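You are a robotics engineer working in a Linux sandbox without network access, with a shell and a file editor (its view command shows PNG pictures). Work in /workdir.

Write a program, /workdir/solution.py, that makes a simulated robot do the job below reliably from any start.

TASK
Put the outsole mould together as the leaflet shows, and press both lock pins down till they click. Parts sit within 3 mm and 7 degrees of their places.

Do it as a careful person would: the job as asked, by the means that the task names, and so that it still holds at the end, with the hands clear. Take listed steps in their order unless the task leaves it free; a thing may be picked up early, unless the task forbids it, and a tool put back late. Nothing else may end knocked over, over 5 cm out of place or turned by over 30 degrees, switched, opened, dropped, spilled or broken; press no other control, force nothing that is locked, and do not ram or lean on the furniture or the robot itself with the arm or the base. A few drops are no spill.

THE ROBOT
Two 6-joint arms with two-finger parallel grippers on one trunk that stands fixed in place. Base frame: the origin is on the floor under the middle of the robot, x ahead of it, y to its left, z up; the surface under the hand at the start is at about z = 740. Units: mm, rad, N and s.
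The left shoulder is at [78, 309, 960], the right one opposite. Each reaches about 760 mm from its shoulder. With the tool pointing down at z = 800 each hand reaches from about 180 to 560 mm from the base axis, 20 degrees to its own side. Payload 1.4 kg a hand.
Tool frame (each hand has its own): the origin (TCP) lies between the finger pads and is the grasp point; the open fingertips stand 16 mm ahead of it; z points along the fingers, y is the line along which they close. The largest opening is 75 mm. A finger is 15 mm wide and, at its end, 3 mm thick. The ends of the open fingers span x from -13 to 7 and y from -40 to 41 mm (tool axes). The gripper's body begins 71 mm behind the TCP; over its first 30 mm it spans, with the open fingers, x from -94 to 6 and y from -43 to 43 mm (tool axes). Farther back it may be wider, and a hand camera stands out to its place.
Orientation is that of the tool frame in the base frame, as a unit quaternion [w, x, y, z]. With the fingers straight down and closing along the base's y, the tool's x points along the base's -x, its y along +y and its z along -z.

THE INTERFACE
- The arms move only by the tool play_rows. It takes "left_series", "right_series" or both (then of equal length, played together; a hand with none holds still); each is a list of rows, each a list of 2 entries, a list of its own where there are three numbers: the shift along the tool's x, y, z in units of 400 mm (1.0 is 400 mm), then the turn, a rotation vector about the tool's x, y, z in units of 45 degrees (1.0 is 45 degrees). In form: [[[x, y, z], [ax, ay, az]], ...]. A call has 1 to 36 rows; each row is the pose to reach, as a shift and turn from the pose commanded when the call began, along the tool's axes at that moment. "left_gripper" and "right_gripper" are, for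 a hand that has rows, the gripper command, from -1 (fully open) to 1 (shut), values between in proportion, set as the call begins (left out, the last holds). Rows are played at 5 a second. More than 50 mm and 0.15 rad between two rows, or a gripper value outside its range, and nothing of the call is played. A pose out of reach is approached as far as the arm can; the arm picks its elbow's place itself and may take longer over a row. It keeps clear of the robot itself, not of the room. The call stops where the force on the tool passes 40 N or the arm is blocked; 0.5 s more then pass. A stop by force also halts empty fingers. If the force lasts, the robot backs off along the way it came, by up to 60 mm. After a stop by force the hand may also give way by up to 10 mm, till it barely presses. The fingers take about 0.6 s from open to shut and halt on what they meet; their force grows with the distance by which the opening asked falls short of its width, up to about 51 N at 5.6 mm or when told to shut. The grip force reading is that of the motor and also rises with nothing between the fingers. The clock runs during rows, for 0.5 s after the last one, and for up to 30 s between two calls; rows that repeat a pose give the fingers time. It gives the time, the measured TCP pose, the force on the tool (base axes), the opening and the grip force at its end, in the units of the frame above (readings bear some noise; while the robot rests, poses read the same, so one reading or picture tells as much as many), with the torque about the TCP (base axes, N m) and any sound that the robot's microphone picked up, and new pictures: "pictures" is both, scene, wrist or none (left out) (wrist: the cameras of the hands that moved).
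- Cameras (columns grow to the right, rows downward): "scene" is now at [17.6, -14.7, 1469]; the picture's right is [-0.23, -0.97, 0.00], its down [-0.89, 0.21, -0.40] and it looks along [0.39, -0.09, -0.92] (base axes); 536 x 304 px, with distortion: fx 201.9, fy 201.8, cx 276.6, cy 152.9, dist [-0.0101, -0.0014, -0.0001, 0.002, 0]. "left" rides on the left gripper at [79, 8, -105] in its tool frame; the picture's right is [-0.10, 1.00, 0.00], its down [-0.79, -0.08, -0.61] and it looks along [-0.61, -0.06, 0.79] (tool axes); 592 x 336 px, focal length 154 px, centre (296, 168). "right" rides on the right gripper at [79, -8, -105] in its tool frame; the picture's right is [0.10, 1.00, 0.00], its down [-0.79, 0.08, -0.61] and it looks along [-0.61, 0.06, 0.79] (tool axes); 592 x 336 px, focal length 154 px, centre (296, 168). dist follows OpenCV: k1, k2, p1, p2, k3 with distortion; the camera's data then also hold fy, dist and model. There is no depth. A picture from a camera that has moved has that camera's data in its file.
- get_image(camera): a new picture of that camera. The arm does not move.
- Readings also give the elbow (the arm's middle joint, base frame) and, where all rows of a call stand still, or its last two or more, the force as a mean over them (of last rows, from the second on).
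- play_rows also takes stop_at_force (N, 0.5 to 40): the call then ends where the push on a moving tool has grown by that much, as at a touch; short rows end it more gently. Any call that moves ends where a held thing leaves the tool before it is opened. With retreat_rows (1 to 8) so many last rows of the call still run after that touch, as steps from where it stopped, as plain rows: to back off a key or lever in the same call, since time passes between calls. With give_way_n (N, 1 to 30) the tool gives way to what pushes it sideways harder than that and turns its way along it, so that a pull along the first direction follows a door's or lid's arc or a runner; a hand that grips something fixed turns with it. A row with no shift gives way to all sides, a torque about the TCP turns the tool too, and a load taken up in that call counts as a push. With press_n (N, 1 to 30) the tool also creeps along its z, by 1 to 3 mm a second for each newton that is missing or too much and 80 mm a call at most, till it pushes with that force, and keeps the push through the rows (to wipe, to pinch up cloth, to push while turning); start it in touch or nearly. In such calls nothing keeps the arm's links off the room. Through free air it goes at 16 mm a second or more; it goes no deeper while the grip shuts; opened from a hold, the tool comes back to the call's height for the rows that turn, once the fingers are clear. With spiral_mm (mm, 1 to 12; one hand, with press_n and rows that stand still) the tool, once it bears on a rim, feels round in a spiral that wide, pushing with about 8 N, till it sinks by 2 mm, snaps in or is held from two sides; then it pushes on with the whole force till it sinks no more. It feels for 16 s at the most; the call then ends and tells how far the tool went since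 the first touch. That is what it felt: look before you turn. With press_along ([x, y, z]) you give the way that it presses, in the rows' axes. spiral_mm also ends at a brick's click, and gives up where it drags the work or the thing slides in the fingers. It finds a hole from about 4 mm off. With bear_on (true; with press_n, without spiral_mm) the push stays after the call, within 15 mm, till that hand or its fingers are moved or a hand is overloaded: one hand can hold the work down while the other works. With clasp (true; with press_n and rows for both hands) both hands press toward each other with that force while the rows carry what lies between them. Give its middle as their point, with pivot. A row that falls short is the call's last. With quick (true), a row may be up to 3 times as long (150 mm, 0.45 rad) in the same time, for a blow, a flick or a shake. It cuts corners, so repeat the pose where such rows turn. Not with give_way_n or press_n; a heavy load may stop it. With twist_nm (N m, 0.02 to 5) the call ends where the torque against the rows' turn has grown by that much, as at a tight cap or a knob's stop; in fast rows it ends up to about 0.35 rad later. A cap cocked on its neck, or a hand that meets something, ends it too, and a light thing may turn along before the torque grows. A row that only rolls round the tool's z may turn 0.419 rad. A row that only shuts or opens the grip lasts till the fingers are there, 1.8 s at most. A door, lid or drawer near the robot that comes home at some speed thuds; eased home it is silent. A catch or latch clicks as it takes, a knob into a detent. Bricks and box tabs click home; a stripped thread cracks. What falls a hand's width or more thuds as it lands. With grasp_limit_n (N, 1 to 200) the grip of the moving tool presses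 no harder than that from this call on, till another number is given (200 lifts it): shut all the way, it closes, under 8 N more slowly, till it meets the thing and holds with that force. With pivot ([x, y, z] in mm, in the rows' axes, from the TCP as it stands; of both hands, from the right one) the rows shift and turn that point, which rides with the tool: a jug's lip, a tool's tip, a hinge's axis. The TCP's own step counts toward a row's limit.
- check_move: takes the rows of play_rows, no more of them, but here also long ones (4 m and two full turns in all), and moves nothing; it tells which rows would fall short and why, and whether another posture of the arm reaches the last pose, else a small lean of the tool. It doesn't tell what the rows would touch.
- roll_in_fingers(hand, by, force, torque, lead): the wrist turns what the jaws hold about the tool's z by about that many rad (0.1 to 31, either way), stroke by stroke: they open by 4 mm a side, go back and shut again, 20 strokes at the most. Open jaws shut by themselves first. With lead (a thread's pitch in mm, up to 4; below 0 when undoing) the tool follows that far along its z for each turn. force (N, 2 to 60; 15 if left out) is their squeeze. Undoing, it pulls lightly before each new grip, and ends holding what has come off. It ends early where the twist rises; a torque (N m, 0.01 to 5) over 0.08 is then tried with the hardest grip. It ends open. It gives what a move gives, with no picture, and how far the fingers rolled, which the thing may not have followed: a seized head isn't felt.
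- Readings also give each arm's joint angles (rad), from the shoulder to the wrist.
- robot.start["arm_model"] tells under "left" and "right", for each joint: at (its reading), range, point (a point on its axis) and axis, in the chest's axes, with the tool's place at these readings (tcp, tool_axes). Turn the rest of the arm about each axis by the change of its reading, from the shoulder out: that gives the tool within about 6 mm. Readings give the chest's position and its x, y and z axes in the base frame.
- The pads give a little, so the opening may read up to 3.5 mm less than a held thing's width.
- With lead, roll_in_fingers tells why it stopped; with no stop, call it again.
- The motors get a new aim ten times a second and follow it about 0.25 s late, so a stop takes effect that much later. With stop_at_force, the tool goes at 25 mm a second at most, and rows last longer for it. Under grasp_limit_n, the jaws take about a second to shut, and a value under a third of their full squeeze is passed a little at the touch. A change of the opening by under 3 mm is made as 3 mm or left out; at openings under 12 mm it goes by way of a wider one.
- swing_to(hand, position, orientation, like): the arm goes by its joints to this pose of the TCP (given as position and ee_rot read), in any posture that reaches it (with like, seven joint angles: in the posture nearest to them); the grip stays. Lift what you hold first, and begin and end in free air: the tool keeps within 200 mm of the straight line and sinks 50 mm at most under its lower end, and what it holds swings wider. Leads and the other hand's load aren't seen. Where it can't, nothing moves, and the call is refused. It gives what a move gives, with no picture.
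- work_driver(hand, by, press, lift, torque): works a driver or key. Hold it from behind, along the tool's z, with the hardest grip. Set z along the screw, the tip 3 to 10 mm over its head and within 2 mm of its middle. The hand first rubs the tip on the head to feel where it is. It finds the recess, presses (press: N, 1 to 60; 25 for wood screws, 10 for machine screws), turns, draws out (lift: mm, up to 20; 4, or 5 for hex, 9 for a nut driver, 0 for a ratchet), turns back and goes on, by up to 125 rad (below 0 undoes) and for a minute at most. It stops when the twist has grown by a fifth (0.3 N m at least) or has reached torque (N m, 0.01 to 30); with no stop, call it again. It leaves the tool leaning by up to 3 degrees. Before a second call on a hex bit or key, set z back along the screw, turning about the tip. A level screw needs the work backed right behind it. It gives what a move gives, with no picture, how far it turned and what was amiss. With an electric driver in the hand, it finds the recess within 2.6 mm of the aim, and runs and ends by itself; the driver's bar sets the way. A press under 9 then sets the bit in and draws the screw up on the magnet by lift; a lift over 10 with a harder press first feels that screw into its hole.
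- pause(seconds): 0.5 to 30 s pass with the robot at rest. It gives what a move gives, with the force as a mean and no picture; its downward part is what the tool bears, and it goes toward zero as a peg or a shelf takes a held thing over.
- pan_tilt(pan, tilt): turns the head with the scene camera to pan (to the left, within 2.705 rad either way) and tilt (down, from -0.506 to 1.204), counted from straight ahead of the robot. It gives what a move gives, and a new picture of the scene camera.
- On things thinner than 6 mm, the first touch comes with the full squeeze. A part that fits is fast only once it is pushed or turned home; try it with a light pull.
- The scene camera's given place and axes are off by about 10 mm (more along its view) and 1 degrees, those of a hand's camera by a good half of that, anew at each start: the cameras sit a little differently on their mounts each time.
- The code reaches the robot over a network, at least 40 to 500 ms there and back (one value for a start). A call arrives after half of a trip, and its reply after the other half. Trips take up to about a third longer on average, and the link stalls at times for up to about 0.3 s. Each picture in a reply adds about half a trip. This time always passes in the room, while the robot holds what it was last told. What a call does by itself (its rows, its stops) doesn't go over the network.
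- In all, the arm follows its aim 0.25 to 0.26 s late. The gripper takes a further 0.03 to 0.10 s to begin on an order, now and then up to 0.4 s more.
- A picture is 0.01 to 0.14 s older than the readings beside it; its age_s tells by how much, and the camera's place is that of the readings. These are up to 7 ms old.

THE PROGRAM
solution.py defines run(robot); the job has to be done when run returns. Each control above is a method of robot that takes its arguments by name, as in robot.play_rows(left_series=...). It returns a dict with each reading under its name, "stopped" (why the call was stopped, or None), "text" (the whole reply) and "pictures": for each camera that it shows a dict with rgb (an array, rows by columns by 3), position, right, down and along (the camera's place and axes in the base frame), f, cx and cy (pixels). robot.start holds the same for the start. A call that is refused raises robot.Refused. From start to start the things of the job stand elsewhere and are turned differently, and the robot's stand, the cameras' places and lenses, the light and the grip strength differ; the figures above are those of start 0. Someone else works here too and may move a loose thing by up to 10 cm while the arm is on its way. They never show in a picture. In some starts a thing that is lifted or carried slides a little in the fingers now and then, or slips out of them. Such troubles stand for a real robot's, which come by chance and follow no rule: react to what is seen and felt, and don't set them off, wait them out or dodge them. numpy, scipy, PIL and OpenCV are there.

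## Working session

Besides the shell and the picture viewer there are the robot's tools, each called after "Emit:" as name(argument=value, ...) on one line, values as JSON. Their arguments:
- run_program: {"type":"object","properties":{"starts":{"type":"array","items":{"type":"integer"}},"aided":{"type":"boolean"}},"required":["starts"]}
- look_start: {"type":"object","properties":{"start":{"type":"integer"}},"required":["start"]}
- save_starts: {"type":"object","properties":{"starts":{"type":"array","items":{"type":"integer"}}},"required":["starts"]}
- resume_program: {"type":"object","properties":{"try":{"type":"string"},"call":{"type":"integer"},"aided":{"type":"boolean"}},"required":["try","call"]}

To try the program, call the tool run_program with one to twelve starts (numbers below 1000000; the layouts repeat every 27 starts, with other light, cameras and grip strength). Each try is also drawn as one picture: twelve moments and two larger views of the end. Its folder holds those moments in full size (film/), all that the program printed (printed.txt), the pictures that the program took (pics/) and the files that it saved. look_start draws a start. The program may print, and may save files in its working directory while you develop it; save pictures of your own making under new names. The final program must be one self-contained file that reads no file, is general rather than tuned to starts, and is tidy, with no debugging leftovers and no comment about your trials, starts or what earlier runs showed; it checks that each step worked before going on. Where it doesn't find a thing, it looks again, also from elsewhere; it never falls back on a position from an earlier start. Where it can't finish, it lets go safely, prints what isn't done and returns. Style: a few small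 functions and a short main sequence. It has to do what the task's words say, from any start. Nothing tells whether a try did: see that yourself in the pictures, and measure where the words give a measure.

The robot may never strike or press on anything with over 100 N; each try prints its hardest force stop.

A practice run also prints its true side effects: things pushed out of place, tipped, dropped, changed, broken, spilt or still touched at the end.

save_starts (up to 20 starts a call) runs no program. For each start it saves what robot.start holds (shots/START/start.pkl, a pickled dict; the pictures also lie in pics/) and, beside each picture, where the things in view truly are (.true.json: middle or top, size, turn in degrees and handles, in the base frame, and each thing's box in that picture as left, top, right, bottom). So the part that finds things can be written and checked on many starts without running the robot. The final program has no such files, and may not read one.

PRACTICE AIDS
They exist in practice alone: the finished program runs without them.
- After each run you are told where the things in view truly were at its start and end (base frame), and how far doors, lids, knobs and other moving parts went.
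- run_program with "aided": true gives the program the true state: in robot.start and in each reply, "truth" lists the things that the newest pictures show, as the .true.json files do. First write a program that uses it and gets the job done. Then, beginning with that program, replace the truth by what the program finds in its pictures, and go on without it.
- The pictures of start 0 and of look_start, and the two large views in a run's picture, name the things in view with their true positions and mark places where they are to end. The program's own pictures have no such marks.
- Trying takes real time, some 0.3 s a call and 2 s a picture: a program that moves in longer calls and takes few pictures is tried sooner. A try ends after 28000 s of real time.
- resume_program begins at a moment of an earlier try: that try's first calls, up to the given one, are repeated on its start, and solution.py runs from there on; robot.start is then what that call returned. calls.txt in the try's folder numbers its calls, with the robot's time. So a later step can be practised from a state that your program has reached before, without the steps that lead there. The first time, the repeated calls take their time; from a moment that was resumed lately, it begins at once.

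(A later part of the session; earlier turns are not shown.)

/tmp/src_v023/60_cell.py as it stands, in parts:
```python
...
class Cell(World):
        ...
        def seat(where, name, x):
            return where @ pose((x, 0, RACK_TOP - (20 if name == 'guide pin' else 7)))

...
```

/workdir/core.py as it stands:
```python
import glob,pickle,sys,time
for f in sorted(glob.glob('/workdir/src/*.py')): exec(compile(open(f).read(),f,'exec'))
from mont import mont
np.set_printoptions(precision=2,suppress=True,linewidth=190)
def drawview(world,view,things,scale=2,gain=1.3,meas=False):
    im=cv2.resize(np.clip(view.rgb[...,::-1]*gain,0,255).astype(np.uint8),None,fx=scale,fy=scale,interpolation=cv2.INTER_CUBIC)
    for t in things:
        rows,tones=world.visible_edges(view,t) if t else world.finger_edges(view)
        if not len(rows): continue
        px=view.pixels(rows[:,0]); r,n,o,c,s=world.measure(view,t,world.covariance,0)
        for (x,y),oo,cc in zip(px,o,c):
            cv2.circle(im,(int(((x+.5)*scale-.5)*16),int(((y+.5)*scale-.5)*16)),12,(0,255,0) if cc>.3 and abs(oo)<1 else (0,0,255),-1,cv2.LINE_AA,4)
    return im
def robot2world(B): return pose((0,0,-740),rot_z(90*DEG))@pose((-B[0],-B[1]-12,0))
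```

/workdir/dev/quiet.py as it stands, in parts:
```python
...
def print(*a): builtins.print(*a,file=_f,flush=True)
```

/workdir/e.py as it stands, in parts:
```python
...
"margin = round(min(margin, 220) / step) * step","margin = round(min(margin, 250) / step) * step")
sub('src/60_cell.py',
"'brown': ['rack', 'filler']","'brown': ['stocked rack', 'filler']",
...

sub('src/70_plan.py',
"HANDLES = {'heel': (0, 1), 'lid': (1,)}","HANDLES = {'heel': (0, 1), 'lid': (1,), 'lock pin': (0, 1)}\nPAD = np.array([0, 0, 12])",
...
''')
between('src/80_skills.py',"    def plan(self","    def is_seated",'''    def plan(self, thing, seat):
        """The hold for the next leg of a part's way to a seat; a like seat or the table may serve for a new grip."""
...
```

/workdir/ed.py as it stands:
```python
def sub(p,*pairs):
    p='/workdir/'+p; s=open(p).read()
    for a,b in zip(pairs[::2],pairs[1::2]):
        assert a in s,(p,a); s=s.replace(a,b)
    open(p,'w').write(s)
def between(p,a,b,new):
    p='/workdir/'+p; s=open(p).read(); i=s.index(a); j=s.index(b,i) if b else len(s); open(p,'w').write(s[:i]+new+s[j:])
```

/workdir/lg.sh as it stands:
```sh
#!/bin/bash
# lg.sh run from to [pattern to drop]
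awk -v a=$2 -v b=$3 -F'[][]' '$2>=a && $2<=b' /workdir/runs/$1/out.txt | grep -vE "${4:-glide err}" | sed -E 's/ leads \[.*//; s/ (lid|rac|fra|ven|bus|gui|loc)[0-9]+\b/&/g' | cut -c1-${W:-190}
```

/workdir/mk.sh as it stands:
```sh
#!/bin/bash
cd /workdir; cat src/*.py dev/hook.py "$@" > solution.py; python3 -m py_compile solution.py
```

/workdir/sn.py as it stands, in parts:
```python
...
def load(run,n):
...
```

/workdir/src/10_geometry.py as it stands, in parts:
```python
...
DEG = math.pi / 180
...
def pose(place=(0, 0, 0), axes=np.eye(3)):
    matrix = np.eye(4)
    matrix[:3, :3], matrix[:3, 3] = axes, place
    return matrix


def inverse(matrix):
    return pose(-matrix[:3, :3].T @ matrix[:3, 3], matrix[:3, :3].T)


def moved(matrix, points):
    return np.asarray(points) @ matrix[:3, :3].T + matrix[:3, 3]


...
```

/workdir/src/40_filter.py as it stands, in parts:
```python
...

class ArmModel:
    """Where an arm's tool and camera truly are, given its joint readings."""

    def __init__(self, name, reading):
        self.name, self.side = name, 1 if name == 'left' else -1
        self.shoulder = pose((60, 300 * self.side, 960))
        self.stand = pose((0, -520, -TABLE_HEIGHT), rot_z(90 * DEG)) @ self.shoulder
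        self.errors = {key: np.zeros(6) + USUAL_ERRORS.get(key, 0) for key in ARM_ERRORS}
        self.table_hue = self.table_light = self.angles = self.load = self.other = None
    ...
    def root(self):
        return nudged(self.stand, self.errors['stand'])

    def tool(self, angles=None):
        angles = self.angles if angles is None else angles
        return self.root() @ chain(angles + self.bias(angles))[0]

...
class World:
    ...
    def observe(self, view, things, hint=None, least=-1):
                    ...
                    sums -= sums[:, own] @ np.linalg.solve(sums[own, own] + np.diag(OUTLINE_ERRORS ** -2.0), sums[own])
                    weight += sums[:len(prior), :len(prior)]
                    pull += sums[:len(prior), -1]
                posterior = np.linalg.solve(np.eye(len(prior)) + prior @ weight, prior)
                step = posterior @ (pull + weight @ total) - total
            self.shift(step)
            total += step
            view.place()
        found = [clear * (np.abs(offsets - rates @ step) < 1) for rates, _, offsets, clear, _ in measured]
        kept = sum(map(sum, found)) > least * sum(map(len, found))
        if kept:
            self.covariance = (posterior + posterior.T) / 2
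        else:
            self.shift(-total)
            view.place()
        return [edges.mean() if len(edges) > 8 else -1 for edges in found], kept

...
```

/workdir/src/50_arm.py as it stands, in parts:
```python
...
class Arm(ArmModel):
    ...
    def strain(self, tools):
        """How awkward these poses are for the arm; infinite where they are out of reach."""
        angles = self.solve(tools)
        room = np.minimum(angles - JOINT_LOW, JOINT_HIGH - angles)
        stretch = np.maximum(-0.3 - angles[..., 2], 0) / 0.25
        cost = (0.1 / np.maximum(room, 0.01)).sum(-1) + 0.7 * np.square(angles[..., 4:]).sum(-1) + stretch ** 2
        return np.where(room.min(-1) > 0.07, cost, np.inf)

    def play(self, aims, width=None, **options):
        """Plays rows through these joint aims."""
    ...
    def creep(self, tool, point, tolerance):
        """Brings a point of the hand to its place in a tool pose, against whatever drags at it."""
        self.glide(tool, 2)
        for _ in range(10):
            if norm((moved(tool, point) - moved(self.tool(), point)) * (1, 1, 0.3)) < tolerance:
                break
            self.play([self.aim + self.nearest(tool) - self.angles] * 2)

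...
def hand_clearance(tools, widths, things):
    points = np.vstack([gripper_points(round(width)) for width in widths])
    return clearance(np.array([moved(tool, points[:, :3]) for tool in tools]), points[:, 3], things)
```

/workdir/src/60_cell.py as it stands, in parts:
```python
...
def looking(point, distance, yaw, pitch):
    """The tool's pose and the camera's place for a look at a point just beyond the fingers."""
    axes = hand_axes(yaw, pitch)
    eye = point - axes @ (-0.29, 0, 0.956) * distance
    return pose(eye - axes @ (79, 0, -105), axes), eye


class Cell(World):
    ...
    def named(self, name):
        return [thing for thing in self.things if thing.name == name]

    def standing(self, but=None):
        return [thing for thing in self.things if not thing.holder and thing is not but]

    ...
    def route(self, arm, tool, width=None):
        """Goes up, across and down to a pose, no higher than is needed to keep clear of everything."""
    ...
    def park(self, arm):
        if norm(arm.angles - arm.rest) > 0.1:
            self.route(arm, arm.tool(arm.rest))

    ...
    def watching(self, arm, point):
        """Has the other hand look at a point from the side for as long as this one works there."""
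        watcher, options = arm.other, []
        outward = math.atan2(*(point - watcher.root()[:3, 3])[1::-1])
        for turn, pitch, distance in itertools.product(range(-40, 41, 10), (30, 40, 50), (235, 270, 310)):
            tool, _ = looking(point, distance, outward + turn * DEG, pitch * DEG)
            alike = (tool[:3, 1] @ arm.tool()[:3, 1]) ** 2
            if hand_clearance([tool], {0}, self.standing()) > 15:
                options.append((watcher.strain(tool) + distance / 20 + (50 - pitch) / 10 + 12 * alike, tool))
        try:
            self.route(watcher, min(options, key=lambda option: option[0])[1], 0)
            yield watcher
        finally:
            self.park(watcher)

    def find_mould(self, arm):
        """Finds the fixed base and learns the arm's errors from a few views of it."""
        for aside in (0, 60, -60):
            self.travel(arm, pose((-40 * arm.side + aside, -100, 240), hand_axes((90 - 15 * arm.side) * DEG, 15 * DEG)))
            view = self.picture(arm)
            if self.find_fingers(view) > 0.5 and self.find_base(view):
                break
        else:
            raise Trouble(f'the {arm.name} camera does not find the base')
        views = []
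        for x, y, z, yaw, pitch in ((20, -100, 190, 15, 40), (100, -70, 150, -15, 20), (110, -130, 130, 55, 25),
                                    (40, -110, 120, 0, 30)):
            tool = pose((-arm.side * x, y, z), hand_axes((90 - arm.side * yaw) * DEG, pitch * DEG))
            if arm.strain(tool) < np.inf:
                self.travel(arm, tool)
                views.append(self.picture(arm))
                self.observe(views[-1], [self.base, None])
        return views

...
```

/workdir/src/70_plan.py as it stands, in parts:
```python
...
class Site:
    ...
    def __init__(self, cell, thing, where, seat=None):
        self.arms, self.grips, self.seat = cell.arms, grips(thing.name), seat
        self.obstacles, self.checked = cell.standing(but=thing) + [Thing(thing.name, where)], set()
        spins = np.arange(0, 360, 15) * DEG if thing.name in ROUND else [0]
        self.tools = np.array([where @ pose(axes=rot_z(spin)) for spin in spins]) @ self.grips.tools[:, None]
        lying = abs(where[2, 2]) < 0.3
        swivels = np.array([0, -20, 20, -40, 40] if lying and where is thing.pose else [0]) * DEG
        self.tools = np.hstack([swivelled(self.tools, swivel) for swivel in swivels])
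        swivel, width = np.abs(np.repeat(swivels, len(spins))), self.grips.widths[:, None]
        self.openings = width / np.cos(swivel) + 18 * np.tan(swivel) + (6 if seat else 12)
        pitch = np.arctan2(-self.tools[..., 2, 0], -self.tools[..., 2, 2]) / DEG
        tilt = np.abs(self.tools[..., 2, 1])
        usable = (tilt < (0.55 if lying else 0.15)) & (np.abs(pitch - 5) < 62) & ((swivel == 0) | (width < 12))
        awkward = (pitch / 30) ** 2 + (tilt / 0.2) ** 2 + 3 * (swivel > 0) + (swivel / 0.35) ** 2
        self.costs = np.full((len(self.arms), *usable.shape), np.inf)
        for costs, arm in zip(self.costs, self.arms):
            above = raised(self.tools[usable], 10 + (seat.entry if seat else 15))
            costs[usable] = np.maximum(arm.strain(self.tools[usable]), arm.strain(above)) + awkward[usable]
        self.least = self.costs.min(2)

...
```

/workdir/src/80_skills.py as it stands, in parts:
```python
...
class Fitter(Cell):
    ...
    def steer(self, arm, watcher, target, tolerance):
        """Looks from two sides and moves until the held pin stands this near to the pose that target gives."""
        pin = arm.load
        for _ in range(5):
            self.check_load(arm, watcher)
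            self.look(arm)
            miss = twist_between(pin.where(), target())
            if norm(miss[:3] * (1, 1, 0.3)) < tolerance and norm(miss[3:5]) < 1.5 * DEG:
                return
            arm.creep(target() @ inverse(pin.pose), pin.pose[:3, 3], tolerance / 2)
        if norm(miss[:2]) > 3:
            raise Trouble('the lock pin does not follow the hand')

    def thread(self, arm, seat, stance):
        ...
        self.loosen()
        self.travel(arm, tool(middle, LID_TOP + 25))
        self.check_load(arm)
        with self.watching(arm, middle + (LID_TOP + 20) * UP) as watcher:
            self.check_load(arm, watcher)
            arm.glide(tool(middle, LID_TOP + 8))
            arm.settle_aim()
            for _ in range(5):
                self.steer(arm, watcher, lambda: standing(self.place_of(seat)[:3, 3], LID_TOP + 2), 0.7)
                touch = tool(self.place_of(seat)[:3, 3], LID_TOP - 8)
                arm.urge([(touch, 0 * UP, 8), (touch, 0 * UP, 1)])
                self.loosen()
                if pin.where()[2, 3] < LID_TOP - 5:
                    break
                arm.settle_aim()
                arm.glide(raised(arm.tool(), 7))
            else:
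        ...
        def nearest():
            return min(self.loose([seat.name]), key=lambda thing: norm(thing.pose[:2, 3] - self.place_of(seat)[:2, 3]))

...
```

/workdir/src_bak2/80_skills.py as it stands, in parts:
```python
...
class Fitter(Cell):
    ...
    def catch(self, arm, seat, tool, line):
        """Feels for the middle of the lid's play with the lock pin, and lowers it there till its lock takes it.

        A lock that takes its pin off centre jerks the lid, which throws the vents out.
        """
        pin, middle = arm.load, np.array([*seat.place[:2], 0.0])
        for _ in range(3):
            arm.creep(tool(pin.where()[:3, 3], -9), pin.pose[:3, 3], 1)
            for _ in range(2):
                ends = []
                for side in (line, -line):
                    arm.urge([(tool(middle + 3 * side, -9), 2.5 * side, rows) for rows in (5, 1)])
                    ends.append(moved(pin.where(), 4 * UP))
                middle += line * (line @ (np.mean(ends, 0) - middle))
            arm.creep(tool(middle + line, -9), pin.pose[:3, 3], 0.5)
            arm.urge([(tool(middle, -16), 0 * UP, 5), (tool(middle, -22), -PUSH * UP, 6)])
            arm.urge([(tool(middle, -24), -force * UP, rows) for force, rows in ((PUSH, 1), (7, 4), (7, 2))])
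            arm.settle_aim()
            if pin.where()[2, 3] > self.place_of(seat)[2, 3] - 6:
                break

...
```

View /workdir/v/a.png

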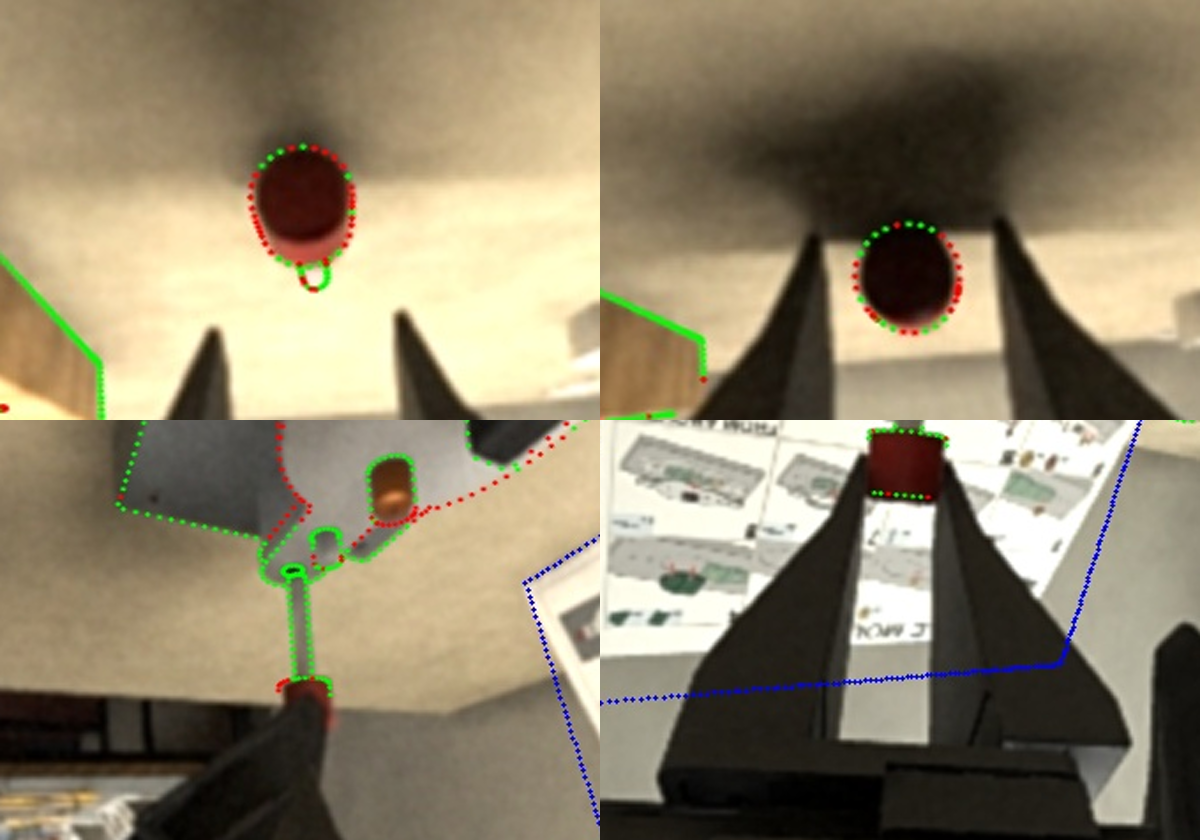

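```bash
cd /workdir && grep -n STOPPED runs/044_start*/out.txt | cut -c1-220; python3 - <<'E'
from ed import *
sub('src/40_filter.py',"        found = [clear * (np.abs(offsets - rates @ step) < 1) for rates, _, offsets, clear, _ in measured]\n",
"        found = [matched(offsets - rates @ step, clear) for rates, _, offsets, clear, _ in measured]\n",
"class ArmModel:",'''def matched(misfits, clear):
    """How well each edge of a thing was found; its outline as a whole may have swollen or shrunk a little."""
    swelling = np.clip(misfits @ clear / (clear.sum() + 4), -0.8, 0.8)
    return clear * (np.abs(misfits - swelling) < 1)


class ArmModel:''')
between('src/60_cell.py',"        watcher, options = arm.other, []","    def find_mould",'''        watcher = arm.other
        outward = math.atan2(*(point - watcher.root()[:3, 3])[1::-1])

        def cost(tool):
            blocked = hand_clearance([tool], {0}, self.standing()) < 15
            return watcher.strain(tool) + 12 * (tool[:3, 1] @ arm.tool()[:3, 1]) ** 2 - 6 * tool[2, 2] + 100 * blocked

        try:
            for distance in (235, 290, 350):
                tools = [looking(point, distance, outward + turn * DEG, pitch * DEG)[0]
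                         for turn in range(-40, 41, 10) for pitch in (30, 40, 50)]
                with contextlib.suppress(Trouble):
                    self.route(watcher, min(tools, key=cost), 0)
                    break
            yield watcher
        finally:
            self.park(watcher)

''')
sub('src/70_plan.py',"        awkward = (pitch / 30) ** 2","""        if seat and seat.name == 'lock pin':
            usable &= pitch > 0
        awkward = (pitch / 30) ** 2""")
sub('src/80_skills.py',"LID_TOP + 2), 0.7)","LID_TOP + 2), 0.9)","pin.pose[:3, 3], tolerance / 2)","pin.pose[:3, 3], 0.5)")
sub('src/50_arm.py',"self.play([self.aim + self.nearest(tool) - self.angles] * 2)","self.play([self.aim + 0.8 * (self.nearest(tool) - self.angles)] * 2)")
E
W=200 ./lg.sh 044_start3 200 222 "XXX" | sed -E 's/ (bas|rac|ven|bus|gui|fra|lid)[0-9]+//g'
```

```text
runs/044_start5/out.txt:403:[446] STOPPED stopped (left hand): the force on the tool passed its limit at 40 N (the readings are from after the stop); the commanded pose is now the measured one
[200] look r [34. -3. 77.] inn [0.1 0. 0. ] sta5 arc86 hee91 bal81 q3 -0.6 | 
[202] look r [20. 11. 84.] inn [-1.2 0.7 2. ] sta86 arc67 hee61 bal72 q3 -0.2 | 
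[202] == seated True ball [23.7 -0.7 22.7] yaw 0.6 up [-1.3 1.7] true err [-0.8 0.3 -0.3] yaw 0 tilt 0
[202] ===== done ball [24.9 0. 23. ] yaw 0.0 up [0. -0.] true err [0.6 0.8 -0. ] yaw 0 tilt 0
[202] ===== 4 toe t 472.1
[204] look r [221. -8. 70.] inn [0.2 -0.3 -0.8] sta50 arc86 hee87 bal80 q3 -0.4 | 
[204]  recognise [299. 23. 0.] toe@-125:0.95 toe@-90:0.92 arch@55:0.52 -> toe [303.7 22.1 0. ] yaw -90.0 up [0. 0.] true err [5.6 2.2 0. ] yaw 256 tilt 0
[204]  recognise [221. -24. 0.] filler@-0:0.90 -> filler [220.9 -23.1 0. ] yaw 0.0 up [0. 0.] true err [0.6 -0.1 0. ] yaw -54 tilt 0
[204] == plan toe [300.8 20.7 -0. ] yaw -100.6 up [0. 0.] true err [2.7 0.9 -0. ] yaw 256 tilt 0 | r c13.8 w57 p40/40 y74/175 o69 tilt0.00 -> toe [59. 0. 23.] 1.4s
[206] look r [299. 25. 58.] inn [-0.6 0.2 0. ] toe93 fil89 q3 -0.1 | 
[207]  glide err [0.9 -0.7 0.9] [-0.1 -0.1 -0. ] F [0.7 -0.8 2.1] T [299.8 24.3 43.2]
[208] look r [300. 24. 43.] inn [0.6 -0.4 -0.5] toe96 fil89 q3 -0.1 | 
[209]  glide err [1.2 -0.9 -0.4] [-0.1 -0. -0.2] F [-0.4 -4. 0.6] T [299.9 24.1 41.9]
[210]  glide err [0.1 -0.9 -0.9] [-0.1 -0. -0.1] F [0.1 -4.2 1. ] T [298.8 24.1 41.4]
[211] look r [298. 24. 41.] inn [-1. 0.2 -0. ] toe96 fil87 q3 -0.1 | 
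[212]  glide err [-0. -0.1 -1.2] [0. -0.1 -0. ] F [0.3 -3.8 1.4] T [298.6 24.9 23.1]
[213] look r [298. 25. 22.] inn [-0.2 -0.4 -0.6] toe75 fil86 q3 -0.1 | 
[214]  grip 0 moved [0.6 -0.9 -1.2] w 0.0 T [299. 23.7 21.3]
[215]  grip 68.5 moved [0. 0. 0.] w 68.9 T [299. 23.7 21.3]
[215] TROUBLE the toe is not between the fingers
[215] == recover 68.9
[218]  glide err [0.1 -1.9 -3.8] [-0.3 0. -0.1] F [-0.6 -0.1 -2. ] T [299.2 22.1 106.2]
[220] look r [299. 27. 72.] inn [0.9 0.7 0.4] fil83 q3 -0.4 | 
[222] look r [340. 63. 106.] inn [-0. -0.4 -0.3] q3 -0.2 | 
[222]  recognise [372. 168. 0.] toe@105:0.85 toe@45:0.64 arch@-115:0.63 -> toe [368. 172.7 0. ] yaw 105.0 up [0. 0.] true err [1.5 5.9 0. ] yaw 102 tilt 0
[222] TROUBLE no hand can take the toe
[222] == recover 74.8
```

```bash
cd /workdir && python3 - <<'E'
import cv2,numpy as np,glob
r='runs/044_start3/'
def crop(n,cx,cy,w=200,h=140,s=3):
    im=cv2.imread(r+f'o{n:04d}.jpg'); c=im[max(cy-h,0):cy+h,max(cx-w,0):cx+w]; return cv2.resize(c,(600,420),interpolation=cv2.INTER_CUBIC)
print([f[-8:-4] for f in sorted(glob.glob(r+'o02[012]*.jpg'))])
a=np.hstack([crop(208,592,300),crop(213,592,330)])
cv2.imwrite('v/a.png',a)
from sn import *
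c,a,v=load('044_start3',213); t=c.named('toe')[0]; T=inverse(t.pose)@a.tool(); print(np.round(T,2)); print(np.round(moved(T,[(7,-35,16),(-8,-35,16),(-12.8,-35,13),(7,35,16),(-8,35,16),(-12.8,35,13),(7,35,6)]),1))
print(np.round(t.prisms[0].outline,1))
E
```

```text
['0200', '0202', '0204', '0206', '0208', '0211', '0213', '0220', '0222', '0227']
[[ 0.76 -0.09 -0.64 -3.59]
 [-0.07 -1.    0.06 -2.3 ]
 [-0.64 -0.   -0.77 23.01]
 [ 0.    0.    0.    1.  ]]
[[ -5.4  33.    6.3]
 [-16.9  34.   15.9]
 [-18.6  34.2  21.3]
 [-11.6 -36.7   6.2]
 [-23.  -35.7  15.9]
 [-24.7 -35.6  21.2]
 [ -5.2 -37.3  13.9]]
[[-16.2 -29.8]
 [-13.6 -29.7]
 [-10.4 -29.3]
 [ -7.2 -28.8]
 [ -4.  -28. ]
 [ -1.  -27. ]
 [  1.8 -25.7]
 [  4.5 -24. ]
 [  7.1 -22. ]
 [  9.4 -19.8]
 [ 11.4 -17.3]
 [ 13.2 -14.7]
 [ 14.6 -11.8]
 [ 15.6  -8.9]
 [ 16.1  -5.8]
 [ 16.1  -2.6]
 [ 15.8   0.6]
 [ 15.1   3.7]
 [ 14.    6.6]
 [ 12.6   9.5]
 [ 10.8  12.1]
 [  8.8  14.6]
 [  6.5  16.8]
 [  4.   18.9]
 [  1.4  20.8]
 [ -1.3  22.5]
 [ -4.2  24.1]
 [ -7.1  25.4]
 [-10.1  26.5]
 [-13.2  27.4]
 [-16.2  28.1]
 [-16.2  23.3]
 [-16.2  18.5]
 [-16.2  13.7]
 [-16.2   8.8]
 [-16.2   4. ]
 [-16.2  -0.8]
 [-16.2  -5.7]
 [-16.2 -10.5]
 [-16.2 -15.3]
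 [-16.2 -20.2]
 [-16.2 -25. ]]
```

View /workdir/v/a.png

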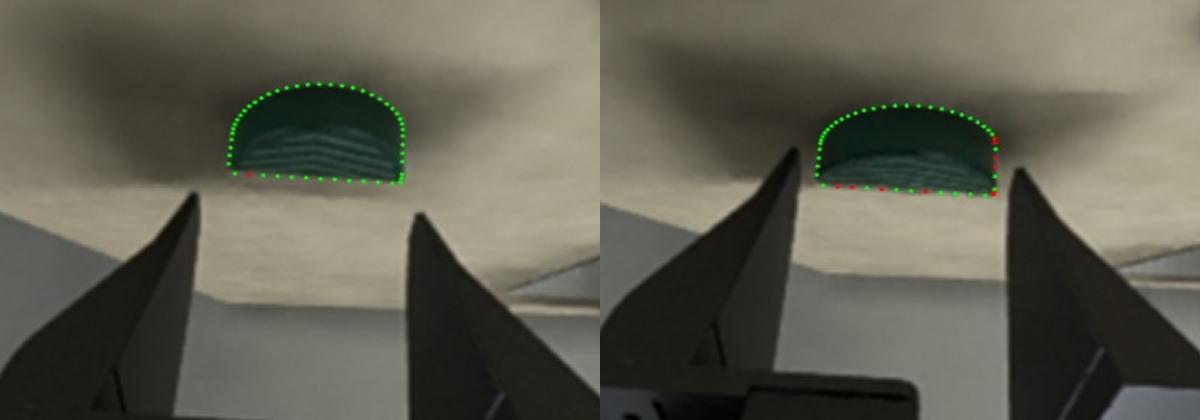

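```bash
cd /workdir && grep -h "== trial" runs/*/out.txt | cut -c1-220 | head -20; grep -n -A14 "== plan toe" runs/0[234]*/out.txt | grep -E "plan toe|grip 0" | sed -E 's/\[[0-9]+\]//; s/up \[0. 0.\]//; s/leads.*//' | cut -c1-200; W=200 ./lg.sh 044_start5 440 450 XXX | sed -E 's/ (bas|rac|ven|bus|gui|fra|lid)[0-9]+//g'
```

```text
[8] == trial 0 200 tips x,z [-8.1 8.9 -21. 16.4] w 56.8 56.8 57.9 [0. -1. 0.] [0. -1. 0.] (-141.0, 0) (-142.0, 0)
[19] == trial 3 200 tips x,z [-3.7 4.1 -16.6 11.6] w 56.4 56.4 57.7 [0. 0. 0.] [0. 0. 0.] (-142.0, 0) (-142.0, 0)
[29] == trial -3 200 tips x,z [-10.3 6.8 -23.3 14.3] w 56.8 56.8 57.5 [0. 0. 0.] [0. 0. 0.] (-142.0, 0) (-142.0, 0)
[39] == trial 6 200 tips x,z [-2.9 8.5 -15.8 16.1] w 56.4 56.4 57.7 [0. -1. 0.] [0. -1. 0.] (-142.0, 0) (-142.0, 0)
[49] == trial -6 200 tips x,z [-12.9 8.5 -25.8 16. ] w 56.4 56.4 58.0 [0. 1. 0.] [1. 1. 0.] (-142.0, 0) (-142.0, 0)
[59] == trial 3 20 tips x,z [-4.4 7.1 -17.3 14.6] w 57.1 57.1 17.1 [0. 0. 0.] [0. 0. 0.] (-142.0, 0) (-142.0, 0)
[69] == trial 6 20 tips x,z [-1.9 8.7 -14.8 16.3] w 56.6 56.6 16.4 [0. 0. 0.] [0. 0. 0.] (-142.0, 0) (-142.0, 0)
[80] == trial 9 20 tips x,z [1.6 7.6 -11.4 15.1] w 55.9 55.9 17.5 [0. -1. 0.] [0. -1. 0.] (-142.0, 0) (-143.0, 0)
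[90] == trial -6 20 tips x,z [-13.6 7.5 -26.6 15. ] w 57.0 57.0 17.0 [0. 0. 0.] [0. 0. 0.] (-143.0, 0) (-142.0, 0)
runs/023_start1/out.txt:164: == plan toe [301.1 34.8 0. ] yaw -51.1  true err [1.4 5.3 0. ] yaw -51 tilt 0 | r c10.4 w57 p30/30 y124/175 -> toe [59. 0. 23.] 1.3s
runs/023_start1/out.txt-173-  grip 0 moved [0.2 0. 0. ] w 56.4 T [295.7 38. 25.5] 
runs/024_start1/out.txt:158: == plan toe [298.8 33. 0. ] yaw -56.7 up [-0. 0.] true err [0.8 0.6 0. ] yaw -51 tilt 0 | r c10.2 w57 p30/30 y118/175 -> toe [59. -0. 23.] 1.1s
runs/024_start1/out.txt-166-  grip 0 moved [0. 0. 0.] w 56.4 T [294.5 37.4 24.9] 
runs/024_start1/out.txt:270: == plan toe [282.8 -37.6 0. ] yaw -89.1  true err [1.6 0.4 0. ] yaw -89 tilt 0 | r c9.5 w57 p25/25 y86/175 -> toe [59. -0. 23.] 0.8s
runs/024_start1/out.txt-276-  grip 0 moved [0.1 0.7 0.2] w 56.4 T [280.9 -31.3 25.5] 
runs/024_start1/out.txt:385: == plan toe [279.7 -38.7 0. ] yaw -87.3 up [0. -0.] true err [1.6 -0.7 0. ] yaw -87 tilt 0 | r c9.5 w57 p25/25 y88/175 -> toe [59. -0. 23.] 1.3s
runs/024_start1/out.txt-392-  grip 0 moved [0.4 0.4 0.1] w 0.0 T [277.3 -31.8 26.1] 
runs/024_start1/out.txt:400: == plan toe [293.9 96.6 0. ] yaw 100.6  true err [1.5 1.7 0. ] yaw 100 tilt 0 | r c8.2 w57 p35/35 y96/85 -> None [140. -165. 0.] 4.7s
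runs/024_start1/out.txt-410-  grip 0 moved [-0.1 -0. 0. ] w 56.8 T [297.9 77.6 21.3] 
runs/024_start1/out.txt:423: == plan toe [141.8 -165.9 0. ] yaw 88.4  true err [0.3 -1. 0. ] yaw 89 tilt 0 | r c9.6 w57 p-15/-15 y83/-5 -> toe [59. -0. 23.] 0.8s
runs/024_start1/out.txt-429-  grip 0 moved [0.2 -0.3 -0.6] w 56.4 T [143.8 -176.4 24.2] 
runs/025_start1/out.txt:3: == plan toe [300.7 34.8 -0. ] yaw -48.5  true err [2.7 2.3 -0. ] yaw -51 tilt 0 | r c10.5 w57 p30/30 y126/175 -> toe [59. -0. 23.] 1.2s
runs/025_start1/out.txt-7-  grip 0 moved [-0.2 0.4 -0.9] w 56.8 T [294.1 37.9 25.5] 
runs/025_start1/out.txt:13: == plan toe [300.8 33.8 -0. ] yaw -52.1  true err [1.8 1.3 -0. ] yaw -52 tilt 0 | r c10.3 w57 p30/30 y123/175 -> toe [59. -0. 23.] 1.1s
runs/025_start1/out.txt-18-  grip 0 moved [0.3 -0. -0.1] w 56.4 T [297. 33.1 21.6] 
runs/025_start1/out.txt:24: == plan toe [301.5 35.8 -0. ] yaw -46.0  true err [2.6 3.2 -0. ] yaw -52 tilt 0 | r c10.7 w57 p30/30 y129/175 -> toe [59. -0. 23.] 1.2s
runs/025_start1/out.txt-28-  grip 0 moved [1. 1.3 0.2] w 56.8 T [293.6 40.4 24.5] 
runs/025_start1/out.txt:34: == plan toe [301.4 35. -0. ] yaw -49.1  true err [2.4 2.5 -0. ] yaw -52 tilt 0 | r c10.5 w57 p30/30 y126/175 -> toe [59. -0. 23.] 1.2s
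runs/025_start1/out.txt-38-  grip 0 moved [-0.4 -0.3 -1. ] w 56.4 T [298. 33.4 25. ] 
runs/025_start1/out.txt:44: == plan toe [301.3 33.8 -0. ] yaw -52.2  true err [1.3 1.3 -0. ] yaw -52 tilt 0 | r c10.3 w57 p30/30 y123/175 -> toe [59. -0. 23.] 1.1s
runs/025_start1/out.txt-48-  grip 0 moved [-0.5 1.1 -0.3] w 56.4 T [291.9 42.2 25.7] 
runs/025_start1/out.txt:54: == plan toe [301.3 35.5 -0. ] yaw -48.7  true err [1.3 2. -0. ] yaw -52 tilt 0 | r c10.5 w57 p30/30 y126/175 -> toe [59. -0. 23.] 1.2s
runs/025_start1/out.txt-58-  grip 0 moved [-0.1 -0.4 -1. ] w 57.1 T [297.6 35.3 23.5] 
runs/025_start1/out.txt:64: == plan toe [301.2 33.7 -0. ] yaw -51.6  true err [1.2 0.3 -0. ] yaw -52 tilt 0 | r c10.3 w57 p30/30 y123/175 -> toe [59. -0. 23.] 1.1s
runs/025_start1/out.txt-68-  grip 0 moved [0.4 -0.5 -1.4] w 56.6 T [299.5 32.2 24.8] 
runs/025_start1/out.txt:74: == plan toe [301.6 35.9 -0. ] yaw -49.4  true err [1.7 2.4 -0. ] yaw -52 tilt 0 | r c10.5 w57 p30/30 y126/175 -> toe [59. -0. 23.] 1.1s
runs/025_start1/out.txt-79-  grip 0 moved [0.1 -0.7 -1.8] w 55.9 T [302.6 31.5 23.2] 
runs/025_start1/out.txt:85: == plan toe [302.9 34.8 0. ] yaw -55.8 up [-0. 0.] true err [1.8 1.4 0. ] yaw -53 tilt 0 | r c10.2 w57 p30/30 y119/175 -> toe [59. -0. 23.] 1.0s
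runs/025_start1/out.txt-89-  grip 0 moved [0.1 0.5 -1.6] w 57.0 T [293.6 43. 23.5] 
runs/025_start1/out.txt:96: == plan toe [303.1 35.1 -0. ] yaw -51.7  true err [2.1 1.6 -0. ] yaw -52 tilt 0 | r c10.4 w57 p30/30 y123/175 -> toe [59. -0. 23.] 1.1s
runs/025_start1/out.txt-106-  grip 0 moved [0.5 0.4 0. ] w 56.6 T [298.6 39.3 25.8] 
runs/026_start1/out.txt:4: == plan toe [300.6 34.8 -0. ] yaw -48.5  true err [2.6 2.2 -0. ] yaw -51 tilt 0 | r c10.5 w57 p30/30 y126/175 -> toe [59. -0. 23.] 1.3s
runs/026_start1/out.txt-10-  grip 0 moved [-0. 0.7 0.2] w 56.8 T [295. 37.8 25.5] 
runs/026_start1/out.txt:48: == plan toe [59.4 0.4 27.7] yaw -0.0 up [-1.6 -0.2] true err [-0.2 0.6 4.7] yaw -1 tilt 0 | r c11.6 w57 p28/30 y175/175 -> toe [59. -0. 23.] 0.8s
runs/026_start1/out.txt-55-  grip 0 moved [0.7 -1.7 -0.7] w 55.9 T [53.9 -3. 49.9] 
runs/026_start1/out.txt:79: == plan toe [59.6 -0. 27.8] yaw 0.2 up [-1. 1.3] true err [0.1 0.3 4.8] yaw 3 tilt 0 | r c12.2 w57 p29/30 y174/175 -> toe [59. -0. 23.] 4.0s
runs/026_start1/out.txt-85-  grip 0 moved [0.5 -0.1 -2.1] w 56.1 T [53.8 -1.1 52.4] 
runs/026_start1/out.txt:108: == plan toe [59.5 0.3 27.1] yaw 0.3 up [-2.4 0.4] true err [-0.1 0.5 4.1] yaw 1 tilt 0 | r c11.8 w57 p28/30 y175/175 -> toe [59. -0. 23.] 0.8s
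runs/026_start1/out.txt-117-  grip 0 moved [-0.3 -1.9 3.5] w 0.0 T [53.3 -3. 55.4] 
runs/026_start1/out.txt:122: == plan toe [59.5 0.2 27.5] yaw -0.1 up [-1.6 -0.1] true err [0.9 -0.7 4.5] yaw 1 tilt 0 | r c11.6 w57 p28/30 y175/175 -> toe [59. -0. 23.] 0.8s
runs/026_start1/out.txt:132: == plan toe [59.1 0.9 27.8] yaw 0.9 up [-0.8 -1.2] true err [2.6 -0.1 4.8] yaw 1 tilt 0 | r c11.5 w57 p29/30 y177/175 -> toe [59. -0. 23.] 0.8s
runs/026_start1/out.txt-139-  grip 0 moved [2. 1.3 3.6] w 0.0 T [54.1 -1. 55.9] 
runs/027_start1/out.txt:4: == plan toe [300.6 34.6 -0. ] yaw -48.5  true err [2.6 2.1 -0. ] yaw -51 tilt 0 | r c10.5 w57 p30/30 y126/175 -> toe [59. -0. 23.] 1.2s
runs/027_start1/out.txt-10-  grip 0 moved [0.1 -0.2 -0.5] w 56.8 T [294.3 36.7 24.7] 
runs/044_start1/out.txt:163: == plan toe [299.2 33. -0. ] yaw -55.5 up [-0. 0.] true err [1.1 0.6 -0. ] yaw -51 tilt 0 | r c10.2 w57 p30/30 y120/175 o69 tilt-0.00 -> toe [59. 0. 23.] 1.8s
runs/044_start1/out.txt-172-  grip 0 moved [-0.1 -0.6 1.1] w 56.4 T [293.8 35.9 26.3] 
runs/044_start3/out.txt:178: == plan toe [300.8 20.7 -0. ] yaw -100.6  true err [2.7 0.9 -0. ] yaw 256 tilt 0 | r c13.8 w57 p40/40 y74/175 o69 tilt0.00 -> toe [59. 0. 23.] 1.4s
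runs/044_start3/out.txt-187-  grip 0 moved [0.6 -0.9 -1.2] w 0.0 T [299. 23.7 21.3] 
runs/044_start5/out.txt:196: == plan toe [282.2 -119.7 0. ] yaw 7.2 up [-0. -0.] true err [-0.1 0.4 0. ] yaw 7 tilt 0 | r c10.1 w57 p25/25 y-178/175 o69 tilt-0.00 -> toe [59. -0. 23.] 1.5s
runs/044_start5/out.txt-202-  grip 0 moved [-0.3 -0. -0.5] w 56.4 T [275.4 -123. 24. ] 
runs/044_start6/out.txt:314: == plan toe [191.1 40.4 0. ] yaw 126.0 up [-0. -0.] true err [-0.4 0.8 0. ] yaw 127 tilt 0 | r c17.8 w57 p20/20 y121/85 o69 tilt-0.00 -> None [280. -165. -0.] 7.1s
runs/044_start6/out.txt-321-  grip 0 moved [0.3 0.6 0.1] w 56.6 T [201.8 26.4 19.9] 
runs/044_start6/out.txt:332: == plan toe [279.4 -165.5 0. ] yaw 89.5  true err [1. -0.6 0. ] yaw 91 tilt 0 | r c10.3 w57 p-15/-15 y85/-5 o69 tilt0.00 -> toe [59. -0. 23.] 0.6s
runs/044_start6/out.txt-338-  grip 0 moved [-0.3 -0.6 -0.5] w 56.6 T [280.4 -175.4 24.5] 
[440]  glide err [0.2 0.9 0.3] [0. -0.1 -0.1] F [0.4 1. 2.6] vent [61. 5.8 62.2] up [-6.1 -10.3] yaw 59.9 err [-0.3 -0.9 1.7]
[441] look l [55. -4. 85.] inn [-0.3 0.2 -0.6] q3 0.0 | vent [60.7 5.9 61.6] up [-6.1 -10.2] yaw 59.8 err [-0.6 -0.8 1.1]
[442]  urge lag [-0.9 -0.2 -3.2] [0.1 0.1 0.3] F [3.3 6.9 0.9] vent [54.8 -3.5 53.7] up [-5.8 -10.4] yaw 60.3 err [-2.5 -2.2 0.2] 
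[443]  urge lag [-1.2 -3.3 -1.2] [-0.5 0.4 0.1] F [-0.3 -1. 5.7] vent [55.9 -4.2 51.9] up [0.4 0.5] yaw 60.1 err [-0.3 -2.1 1.7] 
[444]  urge lag [-0.9 -2. 3.1] [-0.3 0.1 0. ] F [-1.2 -3. 6.3] vent [56.3 -2.8 51.8] up [0.1 0.3] yaw 60.0 err [-0.9 -1.7 1.5] 
[445]  urge lag [0.8 -0. 2.6] [-0.1 0.1 -0. ] F [-4.6 -5.4 4.5] vent [58.1 -0.8 51.4] up [0.1 0.1] yaw 60.0 err [-0.2 -2.7 1.1] 
[446] STOPPED stopped (left hand): the force on the tool passed its limit at 40 N (the readings are from after the stop); the commanded pose is now the measured one
[447] look l [54. -6. 77.] inn [-1.1 0.2 -0.7] q3 -0.3 | vent [57.3 -0.4 51.7] up [0.1 0. ] yaw 59.9 err [-1. -1.4 1.5]
[447] == sunk True [-0.1 0.3 1. ] true err [-1. -1.4 1.5] yaw -44 tilt 1
[448]  grip 19.6 moved [0. 0. 0.] w 19.5 T [53.9 -6.4 77.4]
[449]  glide err [-0.3 -0.1 -0.8] [-0. 0. 0.] F [-0.8 -0.8 -2.1] T [53.6 -6.5 106.6]
```

```bash
cd /workdir && cat > dev/e12.py <<'E'
def toe(o):
    t=o.get('truth') or []
    return [(x['centre'],x['yaw'],x['tilt']) for x in (t['things'] if isinstance(t,dict) else t) if x['name'].startswith('toe')]
def main(robot):
    Z=[[[0,0,0],[0,0,0]]]
    for w in (60,57,54,51,0,0):
        o=robot.play_rows(right_series=Z*5,right_gripper=1-2*w/75,pictures='wrist'); print(w,o['right_width'],o['right_grasp_force'],toe(o))
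E
./mk.sh dev/e12.py; sed -n '213,216p' runs/044_start3/calls.txt | cut -c1-200
```

```text
213 493.6 s play_rows
214 496.1 s play_rows
215 498.2 s play_rows
216 499.9 s pause
```

Emit:
resume_program(try="044_start3", call=213, aided=true)

```text
start 3: the program ran to its end; ended at 505 s after 6 calls; force stops 0; side effects: md toe is still touched; picture: runs/046_start3/film.png
truly, at the start (base frame, mm): heel tread plate middle [488.0, -467.0, 752.0], turned 100.0 degrees; arch tread plate middle [397.0, -370.0, 747.0], turned -170.0 degrees; ball tread plate middle [498.0, -324.0, 747.0], turned 2.0 degrees; toe tread plate middle [617.0, -387.0, 747.0], turned 166.0 degrees; size stamp middle [517.0, -251.0, 750.0], turned 77.0 degrees; heel filler middle [574.0, -310.0, 745.0], turned -144.0 degrees; mould frame middle [484.0, -87.0, 751.0], turned -92.0 degrees; mould lid middle [540.0, 111.0, 755.0], turned 2.0 degrees; guide pin middle [667.0, 235.0, 782.0], turned -90.0 degrees; air vent middle [453.0, 235.0, 776.0], turned -90.0 degrees; guide pin middle [627.0, 235.0, 782.0], turned -90.0 degrees; air vent middle [419.0, 235.0, 776.0], turned -90.0 degrees; pouring bush middle [493.0, 235.0, 779.0], turned -90.0 degrees; lock pin middle [393.0, 29.0, 750.0], turned 109.0 degrees; lock pin middle [696.0, 323.0, 750.0], turned -152.0 degrees; yellow sandal middle [477.0, 495.0, 760.0], turned -5.0 degrees
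truly, at the end (base frame, mm): heel tread plate middle [598.0, -37.0, 775.0], turned -91.0 degrees; arch tread plate middle [598.0, -79.0, 770.0], turned -90.0 degrees; ball tread plate middle [596.0, -114.0, 770.0], turned -90.0 degrees; toe tread plate middle [617.0, -387.0, 747.0], turned 166.0 degrees; size stamp middle [598.0, -81.0, 766.0], turned 83.0 degrees; heel filler middle [574.0, -310.0, 745.0], turned -144.0 degrees; mould frame middle [484.0, -87.0, 751.0], turned -92.0 degrees; mould lid middle [540.0, 111.0, 755.0], turned 2.0 degrees; guide pin middle [667.0, 235.0, 782.0], turned -90.0 degrees; air vent middle [453.0, 235.0, 776.0], turned -90.0 degrees; guide pin middle [627.0, 235.0, 782.0], turned -90.0 degrees; air vent middle [419.0, 235.0, 776.0], turned -90.0 degrees; pouring bush middle [493.0, 235.0, 779.0], turned -90.0 degrees; lock pin middle [393.0, 29.0, 750.0], turned 109.0 degrees; lock pin middle [696.0, 323.0, 750.0], turned -152.0 degrees; yellow sandal middle [477.0, 495.0, 760.0], turned -5.0 degrees
60 60.1 0.0 [([617.0, -387.0, 747.0], 166.0, 0)]
57 56.5 49.9 [([617.0, -387.0, 747.0], 166.0, 0)]
54 56.8 27.9 [([617.0, -387.0, 747.0], 166.0, 0)]
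51 56.5 51.4 [([617.0, -387.0, 747.0], 166.0, 0)]
0 56.5 52.0 [([617.0, -387.0, 747.0], 166.0, 0)]
0 56.5 51.8 [([617.0, -387.0, 747.0], 166.0, 0)]
```

```bash
cd /workdir && cat > dev/e12.py <<'E'
def toe(o):
    t=o.get('truth') or []
    return [(x['centre'],x['yaw'],x['tilt']) for x in (t['things'] if isinstance(t,dict) else t) if x['name'].startswith('toe')]
def main(robot):
    Z=[[[0,0,0],[0,0,0]]]
    for k in range(24):
        limit=(15,15,200)[k//8]
        o=robot.play_rows(right_series=Z*7,right_gripper=1,grasp_limit_n=limit); a=o['right_width'],o['right_grasp_force']
        o=robot.play_rows(right_series=Z*3,right_gripper=1,grasp_limit_n=200); print(limit,a,o['right_width'],o['right_grasp_force'],toe(o))
        if o['right_width']<10: break
        robot.play_rows(right_series=Z*4,right_gripper=1-2*69/75)
        s=np.array([0,(1.5,-3,3,-1.5)[k%4],0])
        robot.play_rows(right_series=[[list(s/400),[0,0,0]]]*2)
E
./mk.sh dev/e12.py
```

```text
(no output)
```

Emit:
resume_program(try="044_start3", call=213, aided=true)

```text
start 3: the program ran to its end; ended at 659 s after 96 calls; force stops 0; side effects: none; picture: runs/047_start3/film.png
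truly, at the start (base frame, mm): heel tread plate middle [488.0, -467.0, 752.0], turned 100.0 degrees; arch tread plate middle [397.0, -370.0, 747.0], turned -170.0 degrees; ball tread plate middle [498.0, -324.0, 747.0], turned 2.0 degrees; toe tread plate middle [617.0, -387.0, 747.0], turned 166.0 degrees; size stamp middle [517.0, -251.0, 750.0], turned 77.0 degrees; heel filler middle [574.0, -310.0, 745.0], turned -144.0 degrees; mould frame middle [484.0, -87.0, 751.0], turned -92.0 degrees; mould lid middle [540.0, 111.0, 755.0], turned 2.0 degrees; guide pin middle [667.0, 235.0, 782.0], turned -90.0 degrees; air vent middle [453.0, 235.0, 776.0], turned -90.0 degrees; guide pin middle [627.0, 235.0, 782.0], turned -90.0 degrees; air vent middle [419.0, 235.0, 776.0], turned -90.0 degrees; pouring bush middle [493.0, 235.0, 779.0], turned -90.0 degrees; lock pin middle [393.0, 29.0, 750.0], turned 109.0 degrees; lock pin middle [696.0, 323.0, 750.0], turned -152.0 degrees; yellow sandal middle [477.0, 495.0, 760.0], turned -5.0 degrees
truly, at the end (base frame, mm): heel tread plate middle [598.0, -37.0, 775.0], turned -91.0 degrees; arch tread plate middle [598.0, -79.0, 770.0], turned -90.0 degrees; ball tread plate middle [596.0, -114.0, 770.0], turned -90.0 degrees; toe tread plate middle [617.0, -387.0, 747.0], turned 165.0 degrees; heel filler middle [574.0, -310.0, 745.0], turned -144.0 degrees; mould frame middle [484.0, -87.0, 751.0], turned -92.0 degrees; mould lid middle [540.0, 111.0, 755.0], turned 2.0 degrees; guide pin middle [667.0, 235.0, 782.0], turned -90.0 degrees; air vent middle [453.0, 235.0, 776.0], turned -90.0 degrees; guide pin middle [627.0, 235.0, 782.0], turned -90.0 degrees; air vent middle [419.0, 235.0, 776.0], turned -90.0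 degrees; pouring bush middle [493.0, 235.0, 779.0], turned -90.0 degrees; lock pin middle [393.0, 29.0, 750.0], turned 109.0 degrees; lock pin middle [696.0, 323.0, 750.0], turned -152.0 degrees; yellow sandal middle [477.0, 495.0, 760.0], turned -5.0 degrees; shoe box right lid wing middle [431.0, 673.0, 741.0], turned to 0.0 degrees (shut 90.0, open 0.0)
truly, parts that move: shoe box right lid wing turns from 90 (shut) to 0 (open) degrees: 0 at the start, 0 to 0 on the way, 0 at the end
15 (57.2, 14.3) 56.5 52.3 [([617.0, -387.0, 747.0], 165.0, 0)]
15 (57.2, 13.6) 56.8 50.8 [([617.0, -387.0, 747.0], 165.0, 0)]
15 (57.2, 12.7) 56.5 52.6 [([617.0, -387.0, 747.0], 165.0, 0)]
15 (57.2, 13.5) 56.8 51.2 [([617.0, -387.0, 747.0], 165.0, 0)]
15 (57.2, 13.4) 56.5 52.0 [([617.0, -387.0, 747.0], 165.0, 0)]
15 (57.2, 12.5) 56.5 52.2 [([617.0, -387.0, 747.0], 165.0, 0)]
15 (57.2, 12.7) 56.5 49.4 [([617.0, -387.0, 747.0], 165.0, 0)]
15 (57.2, 13.4) 56.5 52.3 [([617.0, -387.0, 747.0], 165.0, 0)]
15 (57.2, 13.2) 56.5 51.7 [([617.0, -387.0, 747.0], 165.0, 0)]
15 (57.2, 13.0) 56.5 50.8 [([617.0, -387.0, 747.0], 165.0, 0)]
15 (57.2, 12.9) 56.5 52.7 [([617.0, -387.0, 747.0], 165.0, 0)]
15 (57.2, 13.6) 56.5 52.1 [([617.0, -387.0, 747.0], 165.0, 0)]
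15 (57.2, 13.5) 56.5 52.0 [([617.0, -387.0, 747.0], 165.0, 0)]
15 (57.2, 13.4) 56.8 51.6 [([617.0, -387.0, 747.0], 165.0, 0)]
15 (57.2, 13.2) 56.5 50.7 [([617.0, -387.0, 747.0], 165.0, 0)]
15 (57.2, 13.5) 56.5 52.0 [([617.0, -387.0, 747.0], 165.0, 0)]
200 (56.8, 53.0) 56.8 53.2 [([617.0, -387.0, 747.0], 165.0, 0)]
200 (56.8, 52.2) 56.8 52.9 [([617.0, -387.0, 747.0], 165.0, 0)]
200 (56.8, 52.3) 56.8 52.4 [([617.0, -387.0, 747.0], 165.0, 0)]
200 (56.8, 52.5) 56.8 52.9 [([617.0, -387.0, 747.0], 165.0, 0)]
200 (56.8, 53.3) 56.8 52.8 [([617.0, -387.0, 747.0], 165.0, 0)]
200 (56.8, 52.9) 56.8 54.0 [([617.0, -387.0, 747.0], 165.0, 0)]
200 (57.0, 53.1) 57.0 53.0 [([617.0, -387.0, 747.0], 165.0, 0)]
200 (57.0, 52.8) 57.0 52.9 [([617.0, -387.0, 747.0], 165.0, 0)]
```

```bash
cd /workdir && python3 - <<'E'
import pickle
st,L=pickle.load(open('runs/044_start3/log.pkl','rb'))
for n in (212,213,214,215):
    name,kw,o=L[n-1]; t=o.get('truth') or []
    print(n,{k:(v if 'series' not in k else (len(v),v[-1])) for k,v in kw.items()},o['t'],o['right_width'],o.get('heard'),[(x['centre'],x['yaw'],x['tilt']) for x in (t['things'] if isinstance(t,dict) else t) if x['name'].startswith('toe')])
E
cat > dev/e12.py <<'E'
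def toe(o):
    t=o.get('truth') or []
    return [(x['centre'],x['yaw'],x['tilt']) for x in (t['things'] if isinstance(t,dict) else t) if x['name'].startswith('toe')]
def main(robot):
    Z=[[[0,0,0],[0,0,0]]]
    for k in range(12):
        o=robot.play_rows(right_series=Z*5,right_gripper=1,pictures='wrist' if k==0 else 'none'); print(o['right_width'],o['right_grasp_force'],toe(o))
        if o['right_width']<10: break
        robot.play_rows(right_series=Z*4,right_gripper=1-2*(69+k/3)/75)
E
./mk.sh dev/e12.py
```

```text
212 {'right_series': (4, [[np.float64(0.040753685847598003), np.float64(-0.009966905702972486), np.float64(0.03326433449785725)], [np.float64(0.018438031669050396), np.float64(0.006227457729691374), np.float64(0.010008154757477402)]])} 492.7 68.0 None [([617.0, -387.0, 747.0], 166.0, 0)]
213 {'pictures': 'wrist', 'right_series': (1, [[np.float64(0.0), np.float64(0.0), np.float64(0.0)], [np.float64(0.0), np.float64(0.0), np.float64(0.0)]])} 493.6 68.0 None [([617.0, -387.0, 747.0], 166.0, 0)]
214 {'right_series': (5, [[np.float64(0.0), np.float64(0.0), np.float64(0.0)], [np.float64(0.0), np.float64(0.0), np.float64(0.0)]]), 'right_gripper': 1.0} 496.1 0.0 None [([764.0, -457.0, 747.0], 12.0, 0)]
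215 {'right_series': (5, [[np.float64(0.0), np.float64(0.0), np.float64(0.0)], [np.float64(0.0), np.float64(0.0), np.float64(0.0)]]), 'right_gripper': -0.8269249720166234} 498.2 68.9 None [([764.0, -457.0, 747.0], 12.0, 0)]
```

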